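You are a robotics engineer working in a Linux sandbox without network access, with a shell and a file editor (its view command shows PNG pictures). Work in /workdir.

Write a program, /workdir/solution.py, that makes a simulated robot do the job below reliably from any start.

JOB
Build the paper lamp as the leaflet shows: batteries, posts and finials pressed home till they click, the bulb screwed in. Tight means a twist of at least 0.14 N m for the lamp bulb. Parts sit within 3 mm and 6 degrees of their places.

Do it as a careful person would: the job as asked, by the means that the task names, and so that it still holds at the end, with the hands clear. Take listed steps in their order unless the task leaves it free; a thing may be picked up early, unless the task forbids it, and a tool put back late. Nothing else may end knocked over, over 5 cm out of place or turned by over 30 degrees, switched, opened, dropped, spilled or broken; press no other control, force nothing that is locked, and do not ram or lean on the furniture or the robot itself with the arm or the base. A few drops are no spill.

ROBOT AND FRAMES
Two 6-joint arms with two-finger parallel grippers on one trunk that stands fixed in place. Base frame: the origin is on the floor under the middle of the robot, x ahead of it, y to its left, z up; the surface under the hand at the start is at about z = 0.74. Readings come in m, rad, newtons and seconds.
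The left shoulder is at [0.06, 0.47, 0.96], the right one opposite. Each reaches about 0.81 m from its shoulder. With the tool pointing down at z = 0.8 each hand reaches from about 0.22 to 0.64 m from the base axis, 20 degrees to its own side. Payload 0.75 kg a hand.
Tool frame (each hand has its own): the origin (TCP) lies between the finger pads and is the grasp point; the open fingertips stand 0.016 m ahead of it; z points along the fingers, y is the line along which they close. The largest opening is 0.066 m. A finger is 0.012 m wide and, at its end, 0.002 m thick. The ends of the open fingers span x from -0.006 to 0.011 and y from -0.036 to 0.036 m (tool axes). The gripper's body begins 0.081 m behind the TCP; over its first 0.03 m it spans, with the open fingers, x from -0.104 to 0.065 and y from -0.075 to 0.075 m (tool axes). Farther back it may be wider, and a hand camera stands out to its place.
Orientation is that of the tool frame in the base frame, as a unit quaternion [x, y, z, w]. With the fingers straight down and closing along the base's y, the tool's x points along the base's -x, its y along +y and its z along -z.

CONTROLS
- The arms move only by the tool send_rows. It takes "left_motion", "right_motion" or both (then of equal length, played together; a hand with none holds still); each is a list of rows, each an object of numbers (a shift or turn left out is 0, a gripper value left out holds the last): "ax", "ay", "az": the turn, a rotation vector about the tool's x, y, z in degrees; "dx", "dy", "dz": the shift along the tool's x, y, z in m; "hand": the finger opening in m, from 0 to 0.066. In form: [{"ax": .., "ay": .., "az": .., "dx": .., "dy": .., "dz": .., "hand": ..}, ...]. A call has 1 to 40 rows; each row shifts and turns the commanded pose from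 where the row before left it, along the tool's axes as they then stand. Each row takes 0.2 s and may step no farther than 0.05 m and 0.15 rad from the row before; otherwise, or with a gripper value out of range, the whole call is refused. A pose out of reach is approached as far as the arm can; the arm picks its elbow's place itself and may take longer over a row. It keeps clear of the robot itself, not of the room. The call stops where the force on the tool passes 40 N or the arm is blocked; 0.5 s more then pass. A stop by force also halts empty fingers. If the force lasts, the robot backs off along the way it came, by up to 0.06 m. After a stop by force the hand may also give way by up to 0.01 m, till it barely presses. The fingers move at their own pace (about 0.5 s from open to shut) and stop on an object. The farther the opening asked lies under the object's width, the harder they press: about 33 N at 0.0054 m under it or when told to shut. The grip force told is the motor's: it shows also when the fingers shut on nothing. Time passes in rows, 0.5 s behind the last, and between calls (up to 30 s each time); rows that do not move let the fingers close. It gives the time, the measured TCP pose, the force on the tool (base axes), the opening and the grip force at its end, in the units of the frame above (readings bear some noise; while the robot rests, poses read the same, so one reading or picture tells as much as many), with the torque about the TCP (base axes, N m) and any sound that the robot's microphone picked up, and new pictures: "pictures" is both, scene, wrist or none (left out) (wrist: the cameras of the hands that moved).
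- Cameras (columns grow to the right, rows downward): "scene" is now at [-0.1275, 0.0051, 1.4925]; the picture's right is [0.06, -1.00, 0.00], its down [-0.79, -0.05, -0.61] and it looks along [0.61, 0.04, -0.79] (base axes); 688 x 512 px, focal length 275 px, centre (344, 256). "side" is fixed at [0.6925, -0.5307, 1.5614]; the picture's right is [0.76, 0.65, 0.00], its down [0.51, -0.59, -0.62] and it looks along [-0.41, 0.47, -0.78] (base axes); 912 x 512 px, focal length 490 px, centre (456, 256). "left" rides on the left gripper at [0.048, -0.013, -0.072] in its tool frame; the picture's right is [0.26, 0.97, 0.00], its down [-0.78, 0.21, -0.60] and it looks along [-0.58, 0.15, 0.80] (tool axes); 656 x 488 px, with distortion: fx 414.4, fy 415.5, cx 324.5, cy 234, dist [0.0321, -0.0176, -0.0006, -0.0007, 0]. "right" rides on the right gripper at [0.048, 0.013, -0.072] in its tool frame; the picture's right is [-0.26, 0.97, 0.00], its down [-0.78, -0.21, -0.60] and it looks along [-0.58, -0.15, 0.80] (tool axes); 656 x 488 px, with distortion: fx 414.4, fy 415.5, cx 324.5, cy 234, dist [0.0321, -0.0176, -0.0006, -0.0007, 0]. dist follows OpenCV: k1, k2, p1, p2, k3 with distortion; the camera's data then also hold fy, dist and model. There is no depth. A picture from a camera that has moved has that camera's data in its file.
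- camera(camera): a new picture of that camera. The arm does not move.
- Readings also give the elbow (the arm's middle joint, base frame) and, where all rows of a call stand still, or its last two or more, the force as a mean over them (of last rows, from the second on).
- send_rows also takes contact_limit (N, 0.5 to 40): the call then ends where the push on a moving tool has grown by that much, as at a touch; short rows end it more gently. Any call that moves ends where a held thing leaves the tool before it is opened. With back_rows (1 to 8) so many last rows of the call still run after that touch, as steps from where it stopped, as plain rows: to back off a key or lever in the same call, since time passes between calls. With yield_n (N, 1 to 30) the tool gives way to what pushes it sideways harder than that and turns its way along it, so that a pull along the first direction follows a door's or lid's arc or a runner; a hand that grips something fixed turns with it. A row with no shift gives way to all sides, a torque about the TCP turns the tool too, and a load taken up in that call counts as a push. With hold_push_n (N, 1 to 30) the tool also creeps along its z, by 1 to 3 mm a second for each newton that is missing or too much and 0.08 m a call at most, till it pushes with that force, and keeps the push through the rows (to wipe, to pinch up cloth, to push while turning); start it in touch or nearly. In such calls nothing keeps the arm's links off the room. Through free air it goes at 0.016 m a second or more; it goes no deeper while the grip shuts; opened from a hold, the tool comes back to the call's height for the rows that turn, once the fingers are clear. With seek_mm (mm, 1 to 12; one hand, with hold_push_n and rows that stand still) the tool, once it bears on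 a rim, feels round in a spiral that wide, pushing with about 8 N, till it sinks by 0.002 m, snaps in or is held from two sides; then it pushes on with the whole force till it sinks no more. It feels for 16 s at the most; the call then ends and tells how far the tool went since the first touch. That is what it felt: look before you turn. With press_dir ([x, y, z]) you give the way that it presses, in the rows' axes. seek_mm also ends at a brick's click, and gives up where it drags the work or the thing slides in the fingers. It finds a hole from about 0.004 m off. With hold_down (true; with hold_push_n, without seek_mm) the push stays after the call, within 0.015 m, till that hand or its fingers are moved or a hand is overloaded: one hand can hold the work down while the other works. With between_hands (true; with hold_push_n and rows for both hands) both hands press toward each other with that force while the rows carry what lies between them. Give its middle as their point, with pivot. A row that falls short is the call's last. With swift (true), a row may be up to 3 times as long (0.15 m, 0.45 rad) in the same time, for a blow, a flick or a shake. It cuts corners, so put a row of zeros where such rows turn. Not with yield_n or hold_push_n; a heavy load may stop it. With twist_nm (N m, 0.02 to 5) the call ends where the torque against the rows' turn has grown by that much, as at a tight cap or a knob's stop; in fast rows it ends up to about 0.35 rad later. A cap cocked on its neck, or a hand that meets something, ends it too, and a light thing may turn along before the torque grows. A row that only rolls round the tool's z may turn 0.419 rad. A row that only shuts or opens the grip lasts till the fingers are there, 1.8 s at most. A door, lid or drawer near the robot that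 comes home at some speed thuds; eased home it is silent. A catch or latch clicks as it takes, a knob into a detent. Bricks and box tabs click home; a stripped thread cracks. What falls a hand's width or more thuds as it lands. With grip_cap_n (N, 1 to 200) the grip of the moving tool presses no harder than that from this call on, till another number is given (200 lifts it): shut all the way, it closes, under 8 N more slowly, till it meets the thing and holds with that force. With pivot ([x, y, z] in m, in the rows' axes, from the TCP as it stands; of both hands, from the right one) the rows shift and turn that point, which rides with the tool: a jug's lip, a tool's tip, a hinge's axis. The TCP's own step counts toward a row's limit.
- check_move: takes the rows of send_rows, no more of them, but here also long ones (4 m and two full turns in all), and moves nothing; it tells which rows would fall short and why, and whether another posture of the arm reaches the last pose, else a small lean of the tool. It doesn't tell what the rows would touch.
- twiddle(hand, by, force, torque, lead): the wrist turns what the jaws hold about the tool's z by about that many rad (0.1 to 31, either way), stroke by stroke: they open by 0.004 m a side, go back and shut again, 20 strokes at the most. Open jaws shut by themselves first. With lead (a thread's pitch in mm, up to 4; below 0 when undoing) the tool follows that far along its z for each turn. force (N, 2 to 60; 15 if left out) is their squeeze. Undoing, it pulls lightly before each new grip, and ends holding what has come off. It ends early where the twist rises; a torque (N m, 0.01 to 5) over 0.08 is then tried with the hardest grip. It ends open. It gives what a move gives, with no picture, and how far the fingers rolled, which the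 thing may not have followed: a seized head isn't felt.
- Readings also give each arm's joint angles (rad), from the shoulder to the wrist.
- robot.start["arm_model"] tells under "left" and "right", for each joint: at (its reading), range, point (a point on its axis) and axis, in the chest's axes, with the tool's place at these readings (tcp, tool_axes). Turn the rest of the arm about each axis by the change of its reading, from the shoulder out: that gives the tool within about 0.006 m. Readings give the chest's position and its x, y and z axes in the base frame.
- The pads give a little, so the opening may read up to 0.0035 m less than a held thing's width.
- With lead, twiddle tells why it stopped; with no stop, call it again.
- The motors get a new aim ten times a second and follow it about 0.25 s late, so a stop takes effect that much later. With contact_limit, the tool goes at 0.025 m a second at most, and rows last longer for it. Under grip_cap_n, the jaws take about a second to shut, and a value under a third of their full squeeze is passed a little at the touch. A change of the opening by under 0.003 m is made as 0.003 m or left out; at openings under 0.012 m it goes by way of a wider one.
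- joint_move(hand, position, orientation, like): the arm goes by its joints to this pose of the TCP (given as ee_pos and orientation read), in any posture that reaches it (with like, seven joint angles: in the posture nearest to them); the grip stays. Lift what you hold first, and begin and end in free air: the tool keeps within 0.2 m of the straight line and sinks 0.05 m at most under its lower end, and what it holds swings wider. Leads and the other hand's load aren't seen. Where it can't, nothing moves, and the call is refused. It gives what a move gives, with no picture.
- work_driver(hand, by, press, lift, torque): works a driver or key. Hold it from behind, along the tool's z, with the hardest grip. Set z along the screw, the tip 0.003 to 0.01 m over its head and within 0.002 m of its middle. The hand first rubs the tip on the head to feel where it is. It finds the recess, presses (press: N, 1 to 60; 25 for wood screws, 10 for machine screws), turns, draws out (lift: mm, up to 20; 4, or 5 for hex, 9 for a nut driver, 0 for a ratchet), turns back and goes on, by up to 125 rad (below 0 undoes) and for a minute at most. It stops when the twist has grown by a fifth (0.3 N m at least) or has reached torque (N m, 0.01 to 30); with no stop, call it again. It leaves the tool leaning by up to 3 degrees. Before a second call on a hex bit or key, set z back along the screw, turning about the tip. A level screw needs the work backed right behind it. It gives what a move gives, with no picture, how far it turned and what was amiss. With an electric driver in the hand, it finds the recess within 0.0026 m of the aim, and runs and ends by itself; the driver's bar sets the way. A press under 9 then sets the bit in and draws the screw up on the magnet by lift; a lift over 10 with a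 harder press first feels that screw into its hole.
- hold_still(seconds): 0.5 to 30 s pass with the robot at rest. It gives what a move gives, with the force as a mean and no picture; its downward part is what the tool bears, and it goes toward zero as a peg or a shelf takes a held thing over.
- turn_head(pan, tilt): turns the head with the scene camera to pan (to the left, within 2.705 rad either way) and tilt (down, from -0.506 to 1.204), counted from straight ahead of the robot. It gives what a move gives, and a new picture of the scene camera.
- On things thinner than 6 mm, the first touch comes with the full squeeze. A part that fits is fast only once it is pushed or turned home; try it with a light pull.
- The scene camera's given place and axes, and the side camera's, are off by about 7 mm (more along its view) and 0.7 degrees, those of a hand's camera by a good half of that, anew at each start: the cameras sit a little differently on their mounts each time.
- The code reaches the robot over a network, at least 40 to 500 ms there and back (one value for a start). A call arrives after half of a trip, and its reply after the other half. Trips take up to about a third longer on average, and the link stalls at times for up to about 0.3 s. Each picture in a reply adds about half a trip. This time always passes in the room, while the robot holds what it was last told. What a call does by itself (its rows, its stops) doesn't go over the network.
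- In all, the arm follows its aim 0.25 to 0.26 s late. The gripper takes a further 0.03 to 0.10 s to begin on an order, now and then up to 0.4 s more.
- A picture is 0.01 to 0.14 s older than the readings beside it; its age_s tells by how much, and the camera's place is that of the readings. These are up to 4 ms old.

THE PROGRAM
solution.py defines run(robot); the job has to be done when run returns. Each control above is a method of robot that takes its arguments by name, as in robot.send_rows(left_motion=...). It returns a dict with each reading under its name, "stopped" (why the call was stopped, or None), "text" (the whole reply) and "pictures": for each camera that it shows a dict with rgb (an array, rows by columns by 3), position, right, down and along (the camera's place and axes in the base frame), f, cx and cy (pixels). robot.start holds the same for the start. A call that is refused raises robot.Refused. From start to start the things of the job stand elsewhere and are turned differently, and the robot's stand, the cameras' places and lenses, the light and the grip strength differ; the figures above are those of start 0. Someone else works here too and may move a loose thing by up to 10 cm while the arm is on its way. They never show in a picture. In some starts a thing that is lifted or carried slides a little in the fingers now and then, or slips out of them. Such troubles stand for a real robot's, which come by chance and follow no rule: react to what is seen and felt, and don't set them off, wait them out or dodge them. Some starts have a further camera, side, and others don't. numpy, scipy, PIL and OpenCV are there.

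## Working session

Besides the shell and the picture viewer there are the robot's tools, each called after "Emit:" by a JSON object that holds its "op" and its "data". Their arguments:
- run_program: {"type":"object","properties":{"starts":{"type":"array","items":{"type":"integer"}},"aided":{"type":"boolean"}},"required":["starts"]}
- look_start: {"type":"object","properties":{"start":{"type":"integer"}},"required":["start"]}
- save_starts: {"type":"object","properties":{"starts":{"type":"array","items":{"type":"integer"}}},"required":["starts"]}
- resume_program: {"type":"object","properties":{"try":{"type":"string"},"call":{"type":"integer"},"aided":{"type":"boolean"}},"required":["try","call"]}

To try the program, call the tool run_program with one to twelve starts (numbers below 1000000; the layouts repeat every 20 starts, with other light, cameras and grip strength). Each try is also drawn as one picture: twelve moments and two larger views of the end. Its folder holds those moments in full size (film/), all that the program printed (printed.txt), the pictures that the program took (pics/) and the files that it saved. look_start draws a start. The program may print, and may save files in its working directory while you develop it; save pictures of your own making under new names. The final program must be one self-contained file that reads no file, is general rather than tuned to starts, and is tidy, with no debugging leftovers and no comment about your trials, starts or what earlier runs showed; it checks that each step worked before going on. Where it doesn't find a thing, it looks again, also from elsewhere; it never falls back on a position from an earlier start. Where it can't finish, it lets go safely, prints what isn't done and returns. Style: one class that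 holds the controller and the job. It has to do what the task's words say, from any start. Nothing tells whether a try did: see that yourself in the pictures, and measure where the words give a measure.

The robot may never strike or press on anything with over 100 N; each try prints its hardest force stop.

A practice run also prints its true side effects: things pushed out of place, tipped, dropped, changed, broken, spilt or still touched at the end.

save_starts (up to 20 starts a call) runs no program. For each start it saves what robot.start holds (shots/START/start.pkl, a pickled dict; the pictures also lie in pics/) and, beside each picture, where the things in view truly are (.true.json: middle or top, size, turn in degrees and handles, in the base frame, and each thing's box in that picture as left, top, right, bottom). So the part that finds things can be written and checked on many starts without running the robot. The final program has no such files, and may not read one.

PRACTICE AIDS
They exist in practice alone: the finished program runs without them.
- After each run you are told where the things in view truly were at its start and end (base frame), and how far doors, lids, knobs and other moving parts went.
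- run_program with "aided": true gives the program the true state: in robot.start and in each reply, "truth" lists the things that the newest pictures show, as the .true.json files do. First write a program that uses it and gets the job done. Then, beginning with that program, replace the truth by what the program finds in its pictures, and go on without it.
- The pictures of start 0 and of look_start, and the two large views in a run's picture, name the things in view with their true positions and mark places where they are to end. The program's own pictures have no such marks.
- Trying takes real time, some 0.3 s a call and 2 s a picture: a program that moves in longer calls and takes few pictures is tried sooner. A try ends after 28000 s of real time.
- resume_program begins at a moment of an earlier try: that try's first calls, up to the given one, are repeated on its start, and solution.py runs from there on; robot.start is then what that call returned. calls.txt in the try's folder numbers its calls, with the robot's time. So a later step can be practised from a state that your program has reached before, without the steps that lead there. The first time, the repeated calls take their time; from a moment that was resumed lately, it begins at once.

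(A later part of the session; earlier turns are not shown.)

```bash
cd /workdir; sed -n 302,372p runs/020_start158/dev.txt | grep -v rival | cut -c1-170; ls runs/020_start158/film
```

```text
[364 641] STEP put_in left 1.787 0
[370 660] see 89 l [0.4, 0.1, 0.1, -0.3, 0.0, -0.2] r [0.2, -0.4, 0.4, -0.4, -0.7, -0.9] 0.77/1327 post 0.62/384 [0.2, 0.1, 0.1, 4.3, 1.6, -3.6]
[370 660] base share 0.6854 174.2
[370 660] misfit post [ 0.3 -0.1 38.4] [ 4.  2. -8.]
[373 663] see 90 l [0.0, 0.1, 0.1, -0.1, -0.2, -0.2] r [0.1, -0.1, 0.1, -0.1, -0.4, -0.3] 0.77/1273 post 0.63/392 [-0.0, 0.1, -0.1, 0.8, 0.3, -1.0]
[373 663] misfit post [-1.1 -0.9 26.7] [ 5. 11. -6.]
[376 668] see 91 l [0.2, 0.2, 0.1, -0.1, 0.2, -0.6] r [-0.0, -0.0, 0.1, -0.2, -0.3, -0.0] 0.77/1192 post 0.62/369 [0.1, 0.0, 0.1, -1.2, -3.5, 0.1]
[376 668] misfit post [ 0.8 -1.6 13.4] [ 2.  8. -3.]
[377 671] pressed 5 [2.4, -2.6, 5.8] [-0.49, -0.37, -0.28] False
[380 672] see 92 l [0.1, 0.1, -0.0, -0.1, 0.2, -0.2] r [0.0, 0.0, 0.1, -0.2, -0.1, 0.1] 0.78/1000 post 0.57/262 [-7.2, -0.0, -0.3, -0.0, 106.4, -0.9]
[380 672] misfit post [-0.2 -2.4  4.3] [  8. 107.  -3.]
[380 672] misfit post [-0.2 -2.4  4.3] [  8. 107.  -3.]
[380 672] misfit post [-0.2 -2.4  4.3] [  8. 107.  -3.]
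[380 672] misfit post [-0.2 -2.4  4.3] [  8. 107.  -3.]
[381 676] pressed 12 [7.9, -8.0, 16.9] [-0.39, -0.22, -0.19] False
[384 677] see 93 l [0.1, 0.1, 0.1, -0.1, 0.2, -0.2] r [0.0, -0.0, 0.0, -0.1, -0.1, -0.0] 0.78/994 post 0.56/258 [-0.2, 0.1, 0.2, 0.7, -0.3, 0.5]
[384 677] misfit post [ 0.1 -2.7  4.5] [ 20. 114.  -4.]
[385 680] pressed 16.2 [14.1, -14.7, 19.6] [-0.16, -0.31, -0.1] False
[388 682] see 94 l [0.1, 0.1, -0.0, -0.1, 0.6, -0.0] r [0.1, -0.0, 0.0, -0.2, -0.1, 0.1] 0.75/1019 post 0.49/281 [-1.9, 0.0, 0.1, 0.9, -5.2, 0.8]
[388 682] misfit post [-0.2 -2.6  1.2] [ 30. 110.  -6.]
[389 685] REPLY send_rows stopped in row 6 (left hand): the held thing left the tool; the commanded pose is now the measured one
[389 685] pressed 20.4 [-3.7, 5.2, 1.8] [-0.23, -0.15, -0.25] False
[390 686] SETBACK the post slipped out of the jaws
[390 686] CHECKPOINT 390 call 390
[396 696] see 95 l [-0.0, 0.7, -0.1, -0.6, -0.7, -0.3] 0.74/981
[396 696] guesses post [ 0.1029 -0.2301  0.0099] False [0. 1. 0.] 85 0.14 [-0. -1. -0.] 85 0.18
[396 696] guesses post [ 0.103  -0.0524  0.0059] False [-0. -1.  0.] 83 0.18 [0. 1. 0.] 78 0.15
[398 699] see 96 l [-0.1, 0.4, -0.1, 0.2, -0.7, -0.7] 0.83/828
[400 708] see 97 l [0.4, 0.4, 0.2, 0.7, -0.3, -0.8] 0.67/1228
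[402 712] see 98 l [0.5, 0.2, 0.1, -0.2, 0.9, 0.0] 0.88/462
[406 727] see 99 r [0.5, 0.2, -0.3, -1.4, 1.1, 0.1] 0.86/837
[408 730] see 100 r [0.2, -0.0, -0.3, -0.1, 0.1, -0.6] 0.81/918
[410 733] see 101 r [0.2, -0.3, 0.2, 0.3, 0.1, 0.2] 0.82/769
[412 738] see 102 r [0.6, 0.0, -0.2, -1.0, 1.1, -0.2] 0.87/370
[414 741] see 103 r [0.2, -0.1, -0.2, 1.1, 0.6, -0.1] 0.92/462
[416 745] see 104 l [0.7, 0.1, 0.1, -0.5, -0.7, 0.4] 0.86/976
[418 750] see 105 l [-0.0, 0.2, 0.1, -0.1, -0.4, -1.0] 0.79/804
[420 752] see 106 l [0.2, 0.4, -0.2, -0.1, 0.6, -1.1] 0.76/537
[422 756] see 107 l [-0.1, 0.2, 0.2, -0.2, -0.8, -1.1] 0.79/704
[424 760] see 108 r [0.1, 0.0, -0.0, -0.6, -0.2, 0.4] 0.69/669
[426 764] see 109 r [0.0, 0.1, 0.1, -0.3, 1.0, 0.7] 0.85/831
[428 767] see 110 r [0.4, -0.0, -0.5, -0.3, -0.3, -0.7] 0.79/729
[430 770] see 111 r [0.1, -0.2, 0.0, -0.5, 0.8, 0.1] 0.82/657
[432 774] see 112 r [-0.0, -0.2, -0.1, 0.6, -0.5, -0.9] 0.79/419
[434 776] see 113 r [0.5, -0.1, -0.1, 0.3, 0.9, 0.0] 0.92/320
[436 784] see 114 l [-0.2, 0.3, 0.0, 0.1, -0.8, 0.7] 0.79/703
[438 790] see 115 l [0.3, -0.0, 0.0, 0.3, 0.3, -0.2] 0.81/725
[440 794] see 116 l [0.2, 0.4, -0.0, -0.6, 0.4, 0.2] 0.70/343
[442 797] see 117 l [-0.1, 0.3, 0.3, -0.4, 0.7, -1.3] 0.83/711
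[442 797] TAKE post [-0.1549  0.2152  0.0014] left z [ 0.      0.7174 -0.6967] at [0.     0.0029 0.0672] put_in 3.696
[446 814] see 118 l [-0.4, 0.5, -0.2, 0.0, -1.1, -0.3] 0.84/557 post 0.79/212 [-0.1, -0.0, 0.0, 1.3, -2.9, 4.3]
[448 816] see 119 l [-0.0, 0.0, -0.1, 0.3, -0.3, -0.0] 0.75/512 post 0.58/189 [0.0, -0.0, 0.0, -0.1, 0.1, 1.6]
[451 820] at part left [ 0.6846 -1.1644  1.566 ]
[452 821] closed 0.0191
[453 822] lift 0.0175 [-0.3153 -0.1402 16.1885] [0.2, 1.1, -9.1]
[454 824] lift 0.035 [-1.0283 -0.3163 34.8757] [0.7, -2.4, -9.0]
[455 824] see 120 l [-0.2, 0.2, -0.2, -0.0, -0.7, -0.2] 0.67/319 post 0.55/144 [0.3, -0.3, 0.4, 1.9, -1.6, 8.3]
[455 824] CHECKPOINT 455 call 455
[455 824] STEP put_in left 1.815 0
[460 836] see 121 l [0.0, 0.0, 0.0, 0.0, 0.0, 0.0] r [0.0, 0.0, 0.0, 0.0, 0.0, 0.0] 0.29/1316 post 0.53/348 [0.0, 0.0, 0.0, 0.0, 0.0, 0.0]
[460 836] base share 0.04383 218.3
[460 836] SETBACK the base is not where it was
[460 836] CHECKPOINT 460 call 460
00_0s.png
01_29s.png
02_67s.png
03_110s.png
04_174s.png
05_249s.png
06_321s.png
07_452s.png
08_631s.png
09_790s.png
10_927s.png
11_1035s.png
```

View /workdir/runs/020_start158/film.png

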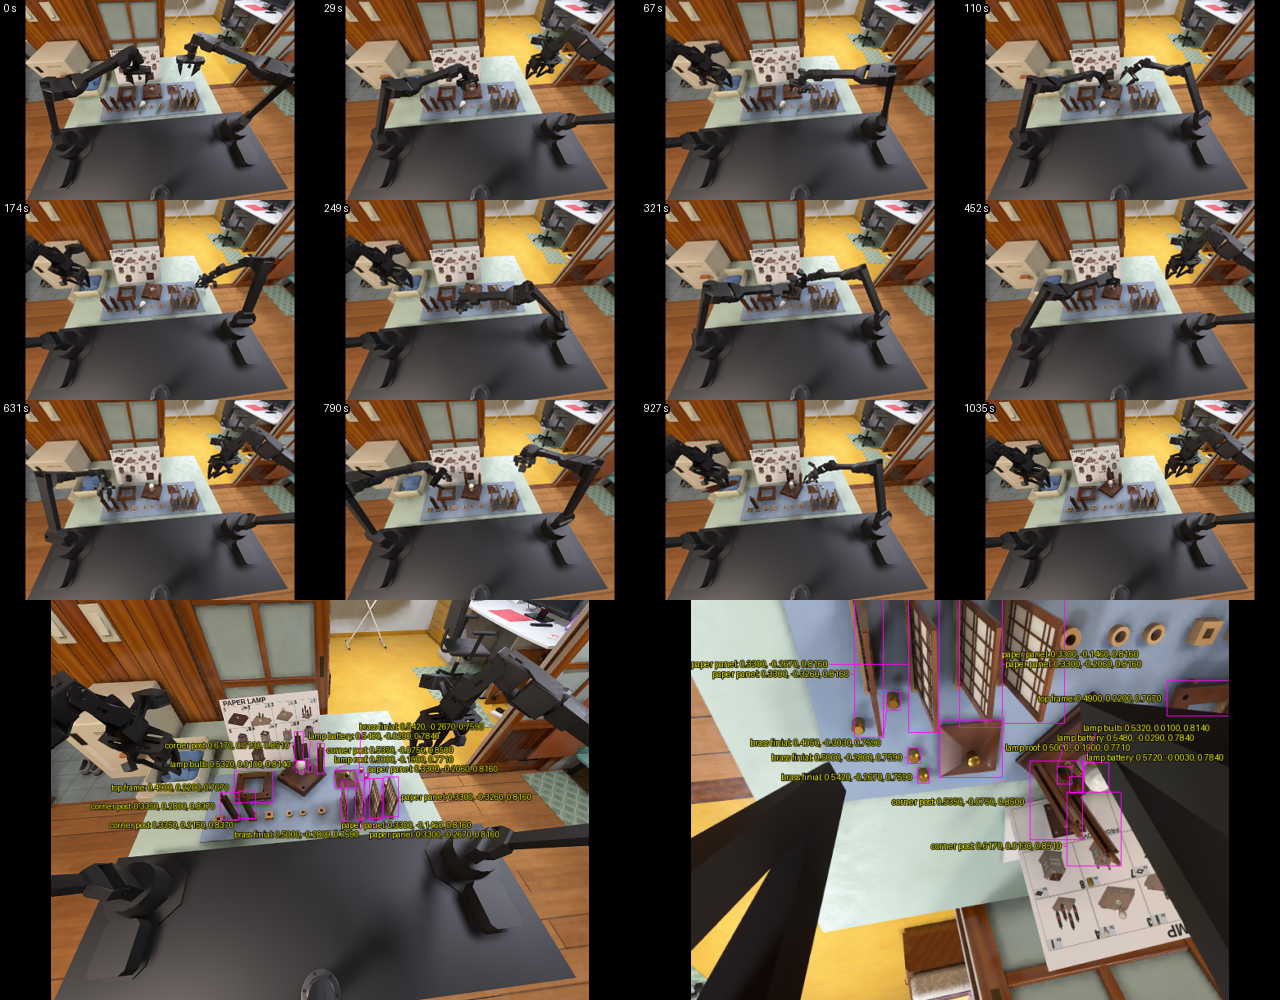

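Emit:
{"op": "run_program", "data": {"starts": [409,434,416,500,501,504,505,513,515,517,518,519]}}

```text
start 409: the program ran to its end; ended at 1357 s after 868 calls; force stops 0; side effects: none; picture: runs/027_start409/film.png
truly, at the start (base frame, m): paper panel middle [0.33, -0.148, 0.816], turned 0.0 degrees; paper panel middle [0.33, -0.208, 0.816], turned 0.0 degrees; paper panel middle [0.33, -0.268, 0.816], turned 0.0 degrees; paper panel middle [0.33, -0.328, 0.816], turned 0.0 degrees; top frame middle [0.49, 0.22, 0.767], turned -90.0 degrees; lamp roof middle [0.464, -0.208, 0.771], turned 98.0 degrees; lamp battery middle [0.285, -0.04, 0.756], turned 60.0 degrees; lamp battery middle [0.382, -0.041, 0.756], turned 4.0 degrees; lamp bulb middle [0.347, -0.12, 0.765], turned -78.0 degrees; corner post middle [0.335, 0.15, 0.837], turned -90.0 degrees; brass finial middle [0.475, -0.317, 0.759], turned 11.0 degrees; corner post middle [0.335, 0.215, 0.837], turned -90.0 degrees; brass finial middle [0.582, -0.294, 0.759], turned 131.0 degrees; corner post middle [0.335, 0.28, 0.837], turned -90.0 degrees; brass finial middle [0.422, -0.343, 0.759], turned 117.0 degrees; corner post middle [0.335, 0.345, 0.837], turned -90.0 degrees
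truly, at the end (base frame, m): paper panel middle [0.473, 0.057, 0.846], turned 15.0 degrees; paper panel middle [0.546, 0.016, 0.846], turned -74.0 degrees; paper panel middle [0.431, -0.016, 0.846], turned -75.0 degrees; paper panel middle [0.505, -0.057, 0.846], turned -165.0 degrees; top frame middle [0.488, 0.001, 0.92], turned -75.0 degrees; lamp roof middle [0.488, 0.001, 0.941], turned -164.0 degrees; lamp battery middle [0.52, 0.028, 0.784], turned -96.0 degrees; lamp battery middle [0.53, -0.007, 0.784], turned -94.0 degrees; lamp bulb middle [0.489, 0.0, 0.814], turned 17.0 degrees; corner post middle [0.562, -0.042, 0.85], turned -164.0 degrees; brass finial middle [0.562, -0.042, 0.937], turned 102.0 degrees; corner post middle [0.415, 0.042, 0.85], turned -164.0 degrees; brass finial middle [0.415, 0.042, 0.937], turned 144.0 degrees; corner post middle [0.447, -0.074, 0.85], turned 16.0 degrees; brass finial middle [0.53, 0.074, 0.937], turned 77.0 degrees; corner post middle [0.53, 0.074, 0.85], turned 16.0 degrees
Setback: the finial lies another way round than it seemed.
The lamp is built.

start 434: the program ran to its end; ended at 1799 s after 958 calls; force stops 0; side effects: none; picture: runs/027_start434/film.png
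truly, at the start (base frame, m): paper panel middle [0.38, -0.098, 0.816], turned 0.0 degrees; paper panel middle [0.38, -0.158, 0.816], turned 0.0 degrees; paper panel middle [0.38, -0.218, 0.816], turned 0.0 degrees; paper panel middle [0.38, -0.278, 0.816], turned 0.0 degrees; top frame middle [0.54, 0.27, 0.767], turned -90.0 degrees; lamp roof middle [0.577, -0.216, 0.771], turned 81.0 degrees; lamp battery middle [0.346, 0.149, 0.756], turned -56.0 degrees; lamp battery middle [0.412, 0.047, 0.756], turned -62.0 degrees; lamp bulb middle [0.35, -0.012, 0.765], turned 141.0 degrees; corner post middle [0.385, 0.2, 0.837], turned -90.0 degrees; brass finial middle [0.463, -0.266, 0.759], turned 112.0 degrees; corner post middle [0.385, 0.265, 0.837], turned -90.0 degrees; brass finial middle [0.48, -0.349, 0.759], turned 38.0 degrees; corner post middle [0.385, 0.33, 0.837], turned -90.0 degrees; brass finial middle [0.476, -0.192, 0.759], turned -17.0 degrees; corner post middle [0.385, 0.395, 0.837], turned -90.0 degrees
truly, at the end (base frame, m): paper panel middle [0.593, 0.073, 0.846], turned -69.0 degrees; paper panel middle [0.56, -0.004, 0.846], turned 22.0 degrees; paper panel middle [0.481, 0.03, 0.846], turned -68.0 degrees; paper panel middle [0.516, 0.107, 0.846], turned 22.0 degrees; top frame middle [0.538, 0.051, 0.92], turned -69.0 degrees; lamp roof middle [0.538, 0.051, 0.941], turned 111.0 degrees; lamp battery middle [0.566, 0.082, 0.784], turned 123.0 degrees; lamp battery middle [0.579, 0.049, 0.784], turned 80.0 degrees; lamp bulb middle [0.537, 0.052, 0.814], turned -178.0 degrees; corner post middle [0.504, -0.026, 0.85], turned 112.0 degrees; brass finial middle [0.46, 0.085, 0.937], turned 66.0 degrees; corner post middle [0.46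, 0.085, 0.85], turned -159.0 degrees; brass finial middle [0.571, 0.129, 0.937], turned -117.0 degrees; corner post middle [0.571, 0.129, 0.85], turned 22.0 degrees; brass finial middle [0.615, 0.018, 0.937], turned -85.0 degrees; corner post middle [0.615, 0.018, 0.85], turned 22.0 degrees
Setback: the finial lies another way round than it seemed.
The lamp is built.

start 416: the program ran to its end; ended at 1403 s after 689 calls; force stops 0; side effects: none; picture: runs/027_start416/film.png
truly, at the start (base frame, m): paper panel middle [0.38, -0.098, 0.816], turned 0.0 degrees; paper panel middle [0.38, -0.158, 0.816], turned 0.0 degrees; paper panel middle [0.38, -0.218, 0.816], turned 0.0 degrees; paper panel middle [0.38, -0.278, 0.816], turned 0.0 degrees; top frame middle [0.54, 0.27, 0.767], turned -90.0 degrees; lamp roof middle [0.581, -0.133, 0.771], turned 101.0 degrees; lamp battery middle [0.41, 0.097, 0.756], turned 8.0 degrees; lamp battery middle [0.373, 0.165, 0.756], turned -142.0 degrees; lamp bulb middle [0.346, 0.029, 0.765], turned 130.0 degrees; corner post middle [0.385, 0.2, 0.837], turned -90.0 degrees; brass finial middle [0.461, -0.137, 0.759], turned 69.0 degrees; corner post middle [0.385, 0.265, 0.837], turned -90.0 degrees; brass finial middle [0.42, -0.357, 0.759], turned -97.0 degrees; corner post middle [0.385, 0.33, 0.837], turned -90.0 degrees; brass finial middle [0.506, -0.235, 0.759], turned -63.0 degrees; corner post middle [0.385, 0.395, 0.837], turned -90.0 degrees
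truly, at the end (base frame, m): paper panel middle [0.406, 0.134, 0.78], turned -61.0 degrees; paper panel middle [0.38, -0.155, 0.816], turned 0.0 degrees; paper panel middle [0.38, -0.215, 0.816], turned 0.0 degrees; paper panel middle [0.38, -0.275, 0.816], turned 0.0 degrees; top frame middle [0.54, 0.27, 0.767], turned -90.0 degrees; lamp roof middle [0.581, -0.133, 0.771], turned 101.0 degrees; lamp battery middle [0.567, 0.087, 0.784], turned 122.0 degrees; lamp battery middle [0.578, 0.053, 0.784], turned 104.0 degrees; lamp bulb middle [0.537, 0.059, 0.814], turned 150.0 degrees; corner post middle [0.498, -0.017, 0.85], turned 108.0 degrees; brass finial middle [0.461, -0.137, 0.759], turned 69.0 degrees; corner post middle [0.461, 0.097, 0.85], turned -163.0 degrees; brass finial middle [0.42, -0.357, 0.759], turned -97.0 degrees; corner post middle [0.576, 0.134, 0.85], turned 18.0 degrees; brass finial middle [0.506, -0.235, 0.759], turned -63.0 degrees; corner post middle [0.612, 0.02, 0.85], turned 18.0 degrees
Setback: a straight way is out of reach.
Setback: the panel slipped out of the jaws.
Setback: a panel is not in sight.
Setback: a panel is not in sight.
Setback: a panel is not in sight.
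Setback: a panel is not in sight.
Setback: a panel is not in sight.
Setback: a panel is not in sight.
Setback: a panel is not in sight.
Setback: a panel is not in sight.
Setback: a panel is not in sight.
Setback: a panel is not in sight.
Setback: a panel is not in sight.
Setback: a panel is not in sight.
Setback: panel 1 could not be put in.
Not put in: 4 x panel, 1 x frame, 4 x finial, 1 x roof.

start 500: the program ran to its end; ended at 1642 s after 911 calls; force stops 0; side effects: none; picture: runs/027_start500/film.png
truly, at the start (base frame, m): paper panel middle [0.33, -0.148, 0.816], turned 0.0 degrees; paper panel middle [0.33, -0.208, 0.816], turned 0.0 degrees; paper panel middle [0.33, -0.268, 0.816], turned 0.0 degrees; paper panel middle [0.33, -0.328, 0.816], turned 0.0 degrees; top frame middle [0.49, 0.22, 0.767], turned -90.0 degrees; lamp roof middle [0.5, -0.19, 0.771], turned -90.0 degrees; lamp battery middle [0.3, 0.079, 0.756], turned -19.0 degrees; lamp battery middle [0.344, -0.008, 0.756], turned -82.0 degrees; lamp bulb middle [0.352, -0.09, 0.765], turned 142.0 degrees; corner post middle [0.335, 0.15, 0.837], turned -90.0 degrees; brass finial middle [0.443, -0.284, 0.759], turned 18.0 degrees; corner post middle [0.335, 0.215, 0.837], turned -90.0 degrees; brass finial middle [0.578, -0.193, 0.759], turned 75.0 degrees; corner post middle [0.335, 0.28, 0.837], turned -90.0 degrees; brass finial middle [0.411, -0.154, 0.759], turned -73.0 degrees; corner post middle [0.335, 0.345, 0.837], turned -90.0 degrees
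truly, at the end (base frame, m): paper panel middle [0.545, -0.016, 0.846], turned 75.0 degrees; paper panel middle [0.429, 0.016, 0.846], turned -105.0 degrees; paper panel middle [0.471, -0.057, 0.846], turned 165.0 degrees; paper panel middle [0.502, 0.058, 0.846], turned -15.0 degrees; top frame middle [0.488, 0.0, 0.92], turned -105.0 degrees; lamp roof middle [0.487, 0.001, 0.941], turned -105.0 degrees; lamp battery middle [0.519, -0.027, 0.784], turned -101.0 degrees; lamp battery middle [0.529, 0.008, 0.784], turned 174.0 degrees; lamp bulb middle [0.487, 0.001, 0.814], turned -177.0 degrees; corner post middle [0.529, -0.073, 0.85], turned -105.0 degrees; brass finial middle [0.561, 0.042, 0.937], turned -42.0 degrees; corner post middle [0.445, 0.074, 0.85], turned 75.0 degrees; brass finial middle [0.445, 0.074, 0.937], turned 166.0 degrees; corner post middle [0.413, -0.041, 0.85], turned 75.0 degrees; brass finial middle [0.413, -0.041, 0.937], turned -58.0 degrees; corner post middle [0.561, 0.043, 0.85], turned 75.0 degrees
Setback: the bulb lies another way round than it seemed.
The lamp is built.

start 501: the program ran to its end; ended at 1833 s after 898 calls; force stops 0; side effects: none; picture: runs/027_start501/film.png
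truly, at the start (base frame, m): paper panel middle [0.33, -0.198, 0.816], turned 0.0 degrees; paper panel middle [0.33, -0.258, 0.816], turned 0.0 degrees; paper panel middle [0.33, -0.318, 0.816], turned 0.0 degrees; paper panel middle [0.33, -0.378, 0.816], turned 0.0 degrees; top frame middle [0.49, 0.17, 0.767], turned -90.0 degrees; lamp roof middle [0.532, -0.268, 0.771], turned -17.0 degrees; lamp battery middle [0.282, -0.141, 0.756], turned -83.0 degrees; lamp battery middle [0.364, -0.152, 0.756], turned -24.0 degrees; lamp bulb middle [0.371, -0.039, 0.765], turned 29.0 degrees; corner post middle [0.335, 0.1, 0.837], turned -90.0 degrees; brass finial middle [0.321, -0.161, 0.759], turned 41.0 degrees; corner post middle [0.335, 0.165, 0.837], turned -90.0 degrees; brass finial middle [0.341, -0.44, 0.759], turned -25.0 degrees; corner post middle [0.335, 0.23, 0.837], turned -90.0 degrees; brass finial middle [0.429, -0.328, 0.759], turned -16.0 degrees; corner post middle [0.335, 0.295, 0.837], turned -90.0 degrees
truly, at the end (base frame, m): paper panel middle [0.421, -0.053, 0.846], turned -90.0 degrees; paper panel middle [0.482, -0.111, 0.846], turned -180.0 degrees; paper panel middle [0.482, 0.009, 0.846], turned -180.0 degrees; paper panel middle [0.542, -0.052, 0.846], turned -90.0 degrees; top frame middle [0.481, -0.052, 0.92], turned -90.0 degrees; lamp roof middle [0.48, -0.053, 0.941], turned 90.0 degrees; lamp battery middle [0.52, -0.07, 0.784], turned -54.0 degrees; lamp battery middle [0.52, -0.034, 0.784], turned -96.0 degrees; lamp bulb middle [0.482, -0.052, 0.814], turned 176.0 degrees; corner post middle [0.542, -0.112, 0.85], turned -91.0 degrees; brass finial middle [0.422, 0.008, 0.937], turned 130.0 degrees; corner post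 middle [0.422, 0.008, 0.85], turned 1.0 degrees; brass finial middle [0.422, -0.112, 0.937], turned 172.0 degrees; corner post middle [0.422, -0.112, 0.85], turned 1.0 degrees; brass finial middle [0.542, -0.112, 0.937], turned 149.0 degrees; corner post middle [0.542, 0.008, 0.85], turned 0.0 degrees
The lamp is built.

start 504: the program ran to its end; ended at 1597 s after 956 calls; force stops 0; side effects: none; picture: runs/027_start504/film.png
truly, at the start (base frame, m): paper panel middle [0.28, -0.148, 0.816], turned 0.0 degrees; paper panel middle [0.28, -0.208, 0.816], turned 0.0 degrees; paper panel middle [0.28, -0.268, 0.816], turned 0.0 degrees; paper panel middle [0.28, -0.328, 0.816], turned 0.0 degrees; top frame middle [0.44, 0.22, 0.767], turned -90.0 degrees; lamp roof middle [0.443, -0.208, 0.771], turned 10.0 degrees; lamp battery middle [0.269, 0.043, 0.756], turned -110.0 degrees; lamp battery middle [0.265, 0.084, 0.756], turned -66.0 degrees; lamp bulb middle [0.264, -0.11, 0.765], turned 162.0 degrees; corner post middle [0.285, 0.15, 0.837], turned -90.0 degrees; brass finial middle [0.469, -0.348, 0.759], turned -35.0 degrees; corner post middle [0.285, 0.215, 0.837], turned -90.0 degrees; brass finial middle [0.467, -0.385, 0.759], turned 89.0 degrees; corner post middle [0.285, 0.28, 0.837], turned -90.0 degrees; brass finial middle [0.361, -0.278, 0.759], turned 62.0 degrees; corner post middle [0.285, 0.345, 0.837], turned -90.0 degrees
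truly, at the end (base frame, m): paper panel middle [0.503, 0.002, 0.846], turned 90.0 degrees; paper panel middle [0.445, -0.059, 0.846], turned -179.0 degrees; paper panel middle [0.443, 0.06, 0.846], turned 1.0 degrees; paper panel middle [0.383, 0.001, 0.846], turned -90.0 degrees; top frame middle [0.444, 0.001, 0.92], turned 0.0 degrees; lamp roof middle [0.444, 0.001, 0.941], turned 90.0 degrees; lamp battery middle [0.481, 0.019, 0.784], turned 26.0 degrees; lamp battery middle [0.482, -0.017, 0.784], turned -117.0 degrees; lamp bulb middle [0.444, 0.0, 0.814], turned -173.0 degrees; corner post middle [0.504, -0.059, 0.85], turned -89.0 degrees; brass finial middle [0.504, -0.059, 0.937], turned -94.0 degrees; corner post middle [0.384, -0.06, 0.85], turned 1.0 degrees; brass finial middle [0.503, 0.061, 0.937], turned 44.0 degrees; corner post middle [0.503, 0.061, 0.85], turned 1.0 degrees; brass finial middle [0.383, 0.06, 0.937], turned -12.0 degrees; corner post middle [0.383, 0.06, 0.85], turned 91.0 degrees
The lamp is built.

start 505: the program ran to its end; ended at 1674 s after 942 calls; force stops 0; side effects: none; picture: runs/027_start505/film.png
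truly, at the start (base frame, m): paper panel middle [0.33, -0.148, 0.816], turned 0.0 degrees; paper panel middle [0.33, -0.208, 0.816], turned 0.0 degrees; paper panel middle [0.33, -0.268, 0.816], turned 0.0 degrees; paper panel middle [0.33, -0.328, 0.816], turned 0.0 degrees; top frame middle [0.49, 0.22, 0.767], turned -90.0 degrees; lamp roof middle [0.514, -0.232, 0.771], turned 25.0 degrees; lamp battery middle [0.312, 0.049, 0.756], turned 10.0 degrees; lamp battery middle [0.321, 0.111, 0.756], turned -48.0 degrees; lamp bulb middle [0.335, -0.06, 0.784], turned -90.0 degrees; corner post middle [0.335, 0.15, 0.837], turned -90.0 degrees; brass finial middle [0.497, -0.116, 0.759], turned -91.0 degrees; corner post middle [0.335, 0.215, 0.837], turned -90.0 degrees; brass finial middle [0.479, -0.378, 0.759], turned -119.0 degrees; corner post middle [0.335, 0.28, 0.837], turned -90.0 degrees; brass finial middle [0.49, -0.329, 0.759], turned -22.0 degrees; corner post middle [0.335, 0.345, 0.837], turned -90.0 degrees
truly, at the end (base frame, m): paper panel middle [0.471, 0.058, 0.846], turned 14.0 degrees; paper panel middle [0.545, 0.014, 0.846], turned -76.0 degrees; paper panel middle [0.428, -0.015, 0.846], turned -76.0 degrees; paper panel middle [0.501, -0.059, 0.846], turned -166.0 degrees; top frame middle [0.487, -0.001, 0.92], turned -76.0 degrees; lamp roof middle [0.487, 0.0, 0.941], turned 14.0 degrees; lamp battery middle [0.528, -0.009, 0.784], turned 140.0 degrees; lamp battery middle [0.519, 0.026, 0.784], turned 153.0 degrees; lamp bulb middle [0.486, 0.0, 0.814], turned -47.0 degrees; corner post middle [0.559, -0.045, 0.85], turned -167.0 degrees; brass finial middle [0.442, -0.073, 0.937], turned -166.0 degrees; corner post middle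 [0.414, 0.044, 0.85], turned -166.0 degrees; brass finial middle [0.559, -0.045, 0.937], turned -15.0 degrees; corner post middle [0.442, -0.073, 0.85], turned 14.0 degrees; brass finial middle [0.414, 0.044, 0.937], turned -53.0 degrees; corner post middle [0.531, 0.072, 0.85], turned 15.0 degrees
The lamp is built.

start 513: the program ran to its end; ended at 1510 s after 876 calls; force stops 0; side effects: none; picture: runs/027_start513/film.png
truly, at the start (base frame, m): paper panel middle [0.33, -0.148, 0.816], turned 0.0 degrees; paper panel middle [0.33, -0.208, 0.816], turned 0.0 degrees; paper panel middle [0.33, -0.268, 0.816], turned 0.0 degrees; paper panel middle [0.33, -0.328, 0.816], turned 0.0 degrees; top frame middle [0.49, 0.22, 0.767], turned -90.0 degrees; lamp roof middle [0.5, -0.19, 0.771], turned -90.0 degrees; lamp battery middle [0.304, 0.046, 0.756], turned 75.0 degrees; lamp battery middle [0.327, -0.013, 0.756], turned 26.0 degrees; lamp bulb middle [0.382, -0.092, 0.765], turned -23.0 degrees; corner post middle [0.335, 0.15, 0.837], turned -90.0 degrees; brass finial middle [0.463, -0.347, 0.759], turned 159.0 degrees; corner post middle [0.335, 0.215, 0.837], turned -90.0 degrees; brass finial middle [0.381, -0.395, 0.759], turned 107.0 degrees; corner post middle [0.335, 0.28, 0.837], turned -90.0 degrees; brass finial middle [0.535, -0.27, 0.759], turned -147.0 degrees; corner post middle [0.335, 0.345, 0.837], turned -90.0 degrees
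truly, at the end (base frame, m): paper panel middle [0.544, -0.002, 0.846], turned 74.0 degrees; paper panel middle [0.429, 0.031, 0.846], turned -106.0 degrees; paper panel middle [0.47, -0.044, 0.846], turned 164.0 degrees; paper panel middle [0.503, 0.072, 0.846], turned -16.0 degrees; top frame middle [0.487, 0.014, 0.92], turned -106.0 degrees; lamp roof middle [0.487, 0.013, 0.941], turned -16.0 degrees; lamp battery middle [0.519, -0.014, 0.784], turned -95.0 degrees; lamp battery middle [0.528, 0.021, 0.784], turned -110.0 degrees; lamp bulb middle [0.487, 0.014, 0.814], turned 123.0 degrees; corner post middle [0.528, -0.06, 0.85], turned -106.0 degrees; brass finial middle [0.561, 0.055, 0.937], turned 128.0 degrees; corner post middle [0.445, 0.088, 0.85], turned 75.0 degrees; brass finial middle [0.528, -0.06, 0.937], turned 75.0 degrees; corner post middle [0.413, -0.028, 0.85], turned 74.0 degrees; brass finial middle [0.413, -0.028, 0.937], turned 167.0 degrees; corner post middle [0.561, 0.055, 0.85], turned 74.0 degrees
The lamp is built.

start 515: the program ran to its end; ended at 1425 s after 860 calls; force stops 0; side effects: none; picture: runs/027_start515/film.png
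truly, at the start (base frame, m): paper panel middle [0.28, -0.198, 0.816], turned 0.0 degrees; paper panel middle [0.28, -0.258, 0.816], turned 0.0 degrees; paper panel middle [0.28, -0.318, 0.816], turned 0.0 degrees; paper panel middle [0.28, -0.378, 0.816], turned 0.0 degrees; top frame middle [0.44, 0.17, 0.767], turned -90.0 degrees; lamp roof middle [0.45, -0.24, 0.771], turned -90.0 degrees; lamp battery middle [0.265, -0.005, 0.756], turned -88.0 degrees; lamp battery middle [0.241, -0.141, 0.756], turned -37.0 degrees; lamp bulb middle [0.313, -0.087, 0.765], turned 86.0 degrees; corner post middle [0.285, 0.1, 0.837], turned -90.0 degrees; brass finial middle [0.378, -0.192, 0.759], turned -77.0 degrees; corner post middle [0.285, 0.165, 0.837], turned -90.0 degrees; brass finial middle [0.442, -0.456, 0.759], turned -90.0 degrees; corner post middle [0.285, 0.23, 0.837], turned -90.0 degrees; brass finial middle [0.444, -0.355, 0.759], turned 39.0 degrees; corner post middle [0.285, 0.295, 0.837], turned -90.0 degrees
truly, at the end (base frame, m): paper panel middle [0.434, -0.109, 0.846], turned 179.0 degrees; paper panel middle [0.436, 0.01, 0.846], turned 180.0 degrees; paper panel middle [0.375, -0.05, 0.846], turned -91.0 degrees; paper panel middle [0.495, -0.05, 0.846], turned -91.0 degrees; top frame middle [0.436, -0.05, 0.92], turned -90.0 degrees; lamp roof middle [0.435, -0.05, 0.941], turned 179.0 degrees; lamp battery middle [0.474, -0.033, 0.784], turned -178.0 degrees; lamp battery middle [0.473, -0.069, 0.784], turned -119.0 degrees; lamp bulb middle [0.436, -0.05, 0.814], turned 168.0 degrees; corner post middle [0.495, -0.111, 0.85], turned -91.0 degrees; brass finial middle [0.377, 0.011, 0.937], turned -122.0 degrees; corner post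 middle [0.377, 0.011, 0.85], turned 90.0 degrees; brass finial middle [0.495, -0.111, 0.937], turned 75.0 degrees; corner post middle [0.375, -0.109, 0.85], turned -1.0 degrees; brass finial middle [0.496, 0.009, 0.937], turned -36.0 degrees; corner post middle [0.496, 0.009, 0.85], turned 1.0 degrees
Setback: the frame slipped out of the jaws.
The lamp is built.

start 517: the program ran to its end; ended at 2615 s after 1670 calls; force stops 9, the hardest at 40 N; side effects: none; picture: runs/027_start517/film.png
truly, at the start (base frame, m): paper panel middle [0.43, -0.148, 0.816], turned 0.0 degrees; paper panel middle [0.43, -0.208, 0.816], turned 0.0 degrees; paper panel middle [0.43, -0.268, 0.816], turned 0.0 degrees; paper panel middle [0.43, -0.328, 0.816], turned 0.0 degrees; top frame middle [0.59, 0.22, 0.767], turned -90.0 degrees; lamp roof middle [0.621, -0.152, 0.771], turned -173.0 degrees; lamp battery middle [0.386, -0.029, 0.756], turned 70.0 degrees; lamp battery middle [0.493, -0.054, 0.756], turned -17.0 degrees; lamp bulb middle [0.476, -0.019, 0.765], turned -35.0 degrees; corner post middle [0.435, 0.15, 0.837], turned -90.0 degrees; brass finial middle [0.523, -0.239, 0.759], turned 159.0 degrees; corner post middle [0.435, 0.215, 0.837], turned -90.0 degrees; brass finial middle [0.587, -0.358, 0.759], turned 51.0 degrees; corner post middle [0.435, 0.28, 0.837], turned -90.0 degrees; brass finial middle [0.521, -0.197, 0.759], turned 67.0 degrees; corner post middle [0.435, 0.345, 0.837], turned -90.0 degrees
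truly, at the end (base frame, m): paper panel middle [0.548, 0.076, 0.846], turned 26.0 degrees; paper panel middle [0.429, -0.206, 0.816], turned 0.0 degrees; paper panel middle [0.43, -0.265, 0.816], turned 0.0 degrees; paper panel middle [0.628, 0.048, 0.846], turned -64.0 degrees; top frame middle [0.591, 0.22, 0.767], turned -90.0 degrees; lamp roof middle [0.621, -0.152, 0.771], turned -173.0 degrees; lamp battery middle [0.6, 0.055, 0.785], turned 151.0 degrees; lamp battery middle [0.616, 0.022, 0.784], turned -8.0 degrees; lamp bulb middle [0.573, 0.022, 0.814], turned 139.0 degrees; corner post middle [0.654, -0.006, 0.85], turned -154.0 degrees; brass finial middle [0.523, -0.239, 0.759], turned 159.0 degrees; corner post middle [0.493, 0.05, 0.85], turned -64.0 degrees; brass finial middle [0.587, -0.358, 0.759], turned 51.0 degrees; corner post middle [0.546, -0.058, 0.85], turned -64.0 degrees; brass finial middle [0.521, -0.197, 0.759], turned 67.0 degrees; corner post middle [0.601, 0.102, 0.85], turned -63.0 degrees
Setback: no battery is within reach.
Setback: no battery is within reach.
Setback: no battery is within reach.
Setback: no battery is within reach.
Setback: no battery is within reach.
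Setback: no battery is within reach.
Setback: no battery is within reach.
Setback: the panel is not where it was.
Setback: the base is not where it was.
Setback: the panel does not go in.
Setback: the panel does not go in.
Setback: the panel does not go in.
Setback: no way leads on with the panel.
Setback: the panel does not go in.
Setback: the panel does not go in.
Setback: the panel does not go in.
Setback: the panel does not go in.
Setback: the panel does not go in.
Setback: the panel does not go in.
Setback: the panel does not go in.
Setback: panel 2 could not be put in.
Not put in: 3 x panel, 1 x frame, 4 x finial, 1 x roof.

start 518: the program ran to its end; ended at 1446 s after 890 calls; force stops 0; side effects: none; picture: runs/027_start518/film.png
truly, at the start (base frame, m): paper panel middle [0.33, -0.148, 0.816], turned 0.0 degrees; paper panel middle [0.33, -0.208, 0.816], turned 0.0 degrees; paper panel middle [0.33, -0.268, 0.816], turned 0.0 degrees; paper panel middle [0.33, -0.328, 0.816], turned 0.0 degrees; top frame middle [0.49, 0.22, 0.767], turned -90.0 degrees; lamp roof middle [0.5, -0.19, 0.771], turned -90.0 degrees; lamp battery middle [0.285, -0.031, 0.756], turned 59.0 degrees; lamp battery middle [0.3, 0.109, 0.756], turned -87.0 degrees; lamp bulb middle [0.355, 0.092, 0.765], turned 115.0 degrees; corner post middle [0.335, 0.15, 0.837], turned -90.0 degrees; brass finial middle [0.405, -0.303, 0.759], turned -70.0 degrees; corner post middle [0.335, 0.215, 0.837], turned -90.0 degrees; brass finial middle [0.542, -0.267, 0.759], turned 123.0 degrees; corner post middle [0.335, 0.28, 0.837], turned -90.0 degrees; brass finial middle [0.5, -0.28, 0.759], turned 137.0 degrees; corner post middle [0.335, 0.345, 0.837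], turned -90.0 degrees
truly, at the end (base frame, m): paper panel middle [0.547, -0.016, 0.846], turned 74.0 degrees; paper panel middle [0.432, 0.017, 0.846], turned -106.0 degrees; paper panel middle [0.473, -0.056, 0.846], turned 164.0 degrees; paper panel middle [0.506, 0.059, 0.846], turned -16.0 degrees; top frame middle [0.49, 0.001, 0.92], turned -106.0 degrees; lamp roof middle [0.49, 0.002, 0.941], turned -16.0 degrees; lamp battery middle [0.53, 0.008, 0.784], turned -96.0 degrees; lamp battery middle [0.521, -0.027, 0.784], turned -153.0 degrees; lamp bulb middle [0.489, 0.001, 0.814], turned 159.0 degrees; corner post middle [0.53, -0.073, 0.85], turned -105.0 degrees; brass finial middle [0.53, -0.073, 0.937], turned 63.0 degrees; corner post middle [0.448, 0.075, 0.85], turned 74.0 degrees; brass finial middle [0.415, -0.04, 0.937], turned 93.0 degrees; corner post middle [0.415, -0.04, 0.85], turned 74.0 degrees; brass finial middle [0.448, 0.075, 0.937], turned 93.0 degrees; corner post middle [0.563, 0.042, 0.85], turned 74.0 degrees
Setback: the bulb lies another way round than it seemed.
The lamp is built.

start 519: the program ran to its end; ended at 1650 s after 901 calls; force stops 0; side effects: none; picture: runs/027_start519/film.png
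truly, at the start (base frame, m): paper panel middle [0.28, -0.048, 0.816], turned 0.0 degrees; paper panel middle [0.28, -0.108, 0.816], turned 0.0 degrees; paper panel middle [0.28, -0.168, 0.816], turned 0.0 degrees; paper panel middle [0.28, -0.228, 0.816], turned 0.0 degrees; top frame middle [0.44, 0.32, 0.767], turned -90.0 degrees; lamp roof middle [0.489, -0.063, 0.771], turned 85.0 degrees; lamp battery middle [0.245, 0.09, 0.756], turned 71.0 degrees; lamp battery middle [0.267, 0.055, 0.756], turned -55.0 degrees; lamp bulb middle [0.298, 0.204, 0.765], turned 104.0 degrees; corner post middle [0.285, 0.25, 0.837], turned -90.0 degrees; brass finial middle [0.488, -0.149, 0.759], turned 120.0 degrees; corner post middle [0.285, 0.315, 0.837], turned -90.0 degrees; brass finial middle [0.455, -0.274, 0.759], turned 83.0 degrees; corner post middle [0.285, 0.38, 0.837], turned -90.0 degrees; brass finial middle [0.412, -0.071, 0.759], turned 160.0 degrees; corner post middle [0.285, 0.445, 0.837], turned -90.0 degrees
truly, at the end (base frame, m): paper panel middle [0.497, 0.104, 0.846], turned -91.0 degrees; paper panel middle [0.439, 0.163, 0.846], turned -1.0 degrees; paper panel middle [0.436, 0.044, 0.846], turned -1.0 degrees; paper panel middle [0.377, 0.105, 0.846], turned -91.0 degrees; top frame middle [0.437, 0.104, 0.92], turned -1.0 degrees; lamp roof middle [0.437, 0.105, 0.941], turned 89.0 degrees; lamp battery middle [0.476, 0.121, 0.784], turned 144.0 degrees; lamp battery middle [0.475, 0.085, 0.784], turned 164.0 degrees; lamp bulb middle [0.438, 0.104, 0.814], turned -167.0 degrees; corner post middle [0.497, 0.043, 0.85], turned 179.0 degrees; brass finial middle [0.379, 0.165, 0.937], turned 89.0 degrees; corner post middle [0.499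, 0.163, 0.85], turned -1.0 degrees; brass finial middle [0.497, 0.043, 0.937], turned 67.0 degrees; corner post middle [0.377, 0.045, 0.85], turned 88.0 degrees; brass finial middle [0.499, 0.163, 0.937], turned 84.0 degrees; corner post middle [0.379, 0.165, 0.85], turned -1.0 degrees
Setback: the battery is not where it was.
Setback: the bulb lies another way round than it seemed.
The lamp is built.
```

```bash
cd /workdir; n=$(grep -n "TAKE panel" runs/027_start416/dev.txt | head -1 | cut -d: -f1); sed -n "$n,+48p" runs/027_start416/dev.txt | grep -v CHECKP | cut -c1-190
```

```text
[551 1041] TAKE panel [-0.1599 -0.1512  0.0002] left z [ 0.8415  0.     -0.5403] at [0.    0.    0.127] put_in 2.675
[556 1062] see 131 l [-0.1, 0.3, 0.1, -1.2, 1.2, 0.1] 0.58/646 panel 0.56/146 [-0.1, -0.4, -0.0, -19.8, 0.1, -2.9]
[558 1065] see 132 l [-0.1, 0.0, -0.2, -0.4, -0.1, 0.1] 0.62/527 panel 0.48/132 [-0.4, -0.0, -0.0, 0.0, -0.0, -0.3]
[561 1070] at part left [0.6855 0.2104 1.9491]
[562 1071] closed 0.0033
[563 1073] lift 0.0175 [-0.1956 -0.5105 15.5375] [-0.2, 5.3, -8.7]
[564 1074] lift 0.035 [ 0.269  -1.1176 32.6828] [-0.4, 4.7, -7.9]
[565 1074] see 133 l [-0.1, 0.3, 0.1, -0.8, 0.2, 0.1] 0.58/577 panel 0.62/48 [-1.4, -1.0, 0.1, -6.9, 9.5, -3.2]
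[565 1074] STEP put_in left 1.257 0
[567 1091] REPLY send_rows heard: thud|stopped in row 26 (left hand): the held thing left the tool; the commanded pose is now the measured one
[572 1100] SETBACK the panel slipped out of the jaws
[577 1108] see 134 l [0.3, -0.3, 0.0, 1.1, -0.1, -2.3] 0.78/1251 panel 0.18/58 [-0.1, -0.3, 1.5, 14.3, -5.1, -6.3]
[579 1112] see 135 r [0.1, 0.1, -0.0, -0.3, -3.8, -0.0] 0.78/1057 panel 0.10/89 [-0.1, -0.7, -3.1, 128.7, -13.4, 0.7]
[581 1117] see 136 l [0.0, -0.3, -0.1, 0.1, -0.4, -0.4] 0.79/1064 panel 0.07/62 [-0.2, 0.1, -1.6, 34.3, -88.4, 9.6]
[583 1122] see 137 l [0.1, 0.1, 0.0, -0.6, -0.9, 0.2] 0.71/878 panel 0.17/103 [0.1, -0.2, -1.5, 8.8, 2.0, 0.1]
[583 1122] SETBACK a panel is not in sight
[586 1131] see 138 r [0.8, -0.1, 0.2, 1.4, 3.0, 2.5] 0.84/923 panel 0.21/133 [0.4, -0.4, -7.9, 25.0, 0.2, 0.0]
[589 1146] see 139 r [-0.6, -0.6, -0.3, 1.8, -2.8, 0.8] 0.79/1101 panel 0.32/99 [0.0, -0.9, -1.5, 188.9, 3.6, -5.0]
[591 1149] see 140 r [-0.2, -0.6, -0.3, 1.6, 0.0, 1.3] 0.80/958 panel 0.19/99 [0.2, -0.0, 0.1, 15.8, 20.1, -3.2]
[593 1152] see 141 r [-0.1, -0.5, -0.7, 2.8, -0.5, 0.3] 0.80/984 panel 0.15/105 [0.2, -0.3, -0.9, 8.2, 2.1, -3.6]
[593 1152] SETBACK a panel is not in sight
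[595 1156] see 142 r [0.2, -0.6, -0.2, 0.9, -0.1, 0.7] 0.75/1013 panel 0.10/128 [0.4, 0.9, 9.4, -41.0, 8.7, -1.7]
[597 1160] see 143 r [0.0, 0.0, 0.1, -0.1, 0.3, -0.0] 0.84/876 panel 0.04/35 [0.0, -0.2, -1.0, 20.5, 3.9, -0.5]
[600 1168] see 144 l [0.5, -0.1, -0.1, 0.4, -0.3, -1.2] 0.75/1230 panel 0.13/92 [-0.1, -0.2, 1.3, 129.8, -54.9, -0.6]
[602 1171] see 145 l [0.0, -0.2, -0.1, 0.2, -0.1, -1.6] 0.77/1350 panel 0.02/48 [-0.0, -0.0, -0.6, -0.6, -2.1, -2.7]
[602 1171] SETBACK a panel is not in sight
[604 1176] see 146 l [0.2, -0.0, 0.0, 0.3, -1.0, 0.8] 0.71/754 panel 0.25/131 [0.3, 0.5, 3.7, -23.0, 3.6, 2.0]
[608 1186] see 147 r [0.3, -0.3, 0.1, 1.6, 1.5, 0.4] 0.83/967 panel 0.20/100 [0.0, -0.3, -1.1, 46.6, -3.4, -3.4]
[610 1193] see 148 l [0.1, -0.1, -0.3, -0.3, -0.2, -1.1] 0.67/1483 panel 0.06/93 [0.0, 0.0, 2.9, 189.2, -74.3, 0.1]
[613 1202] see 149 l [0.3, -0.0, 0.0, -0.1, -0.5, -0.0] 0.73/838 panel 0.07/107 [0.5, 0.4, 0.4, -14.0, 21.0, -6.2]
[613 1202] SETBACK a panel is not in sight
[616 1212] see 150 r [-0.0, 0.1, 0.3, -0.8, 0.3, -0.1] 0.77/894 panel 0.24/147 [0.1, 0.2, 4.6, -6.9, -0.9, -0.7]
[618 1215] see 151 r [-0.0, -0.3, 0.4, 1.6, 0.7, 0.6] 0.81/778 panel 0.21/83 [0.2, 0.3, 2.2, -57.5, 30.6, 5.0]
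[621 1227] see 152 l [0.4, 0.2, 0.3, -0.3, -1.2, -0.1] 0.78/989 panel 0.24/116 [0.2, 0.1, 0.1, -43.5, 5.0, 1.5]
[623 1232] see 153 l [0.3, -0.2, -0.3, 0.2, -0.2, -0.3] 0.74/1193 panel 0.15/67 [-0.3, -0.2, -2.2, -0.2, -9.0, -7.4]
[623 1232] SETBACK a panel is not in sight
[625 1238] see 154 r [-0.3, 0.1, 0.0, -1.0, 0.3, -1.2] 0.79/1002 panel 0.16/71 [0.1, -0.4, -5.4, 19.6, 7.9, -1.8]
[628 1244] see 155 l [0.1, 0.2, -0.1, -0.0, -0.0, -0.3] 0.70/913 panel 0.07/60 [-0.0, -0.2, -1.1, 27.6, -9.5, 3.4]
[630 1250] see 156 r [-0.3, -0.5, -0.2, 0.8, 0.7, 0.2] 0.78/1056 panel 0.20/128 [-0.0, 0.1, 0.9, -42.8, 12.1, 4.7]
[632 1253] see 157 l [-0.0, 0.2, -0.2, 0.3, -0.1, -0.1] 0.82/912 panel 0.08/45 [-0.0, 0.1, 0.4, -5.1, -1.4, -3.2]
[632 1253] SETBACK a panel is not in sight
```

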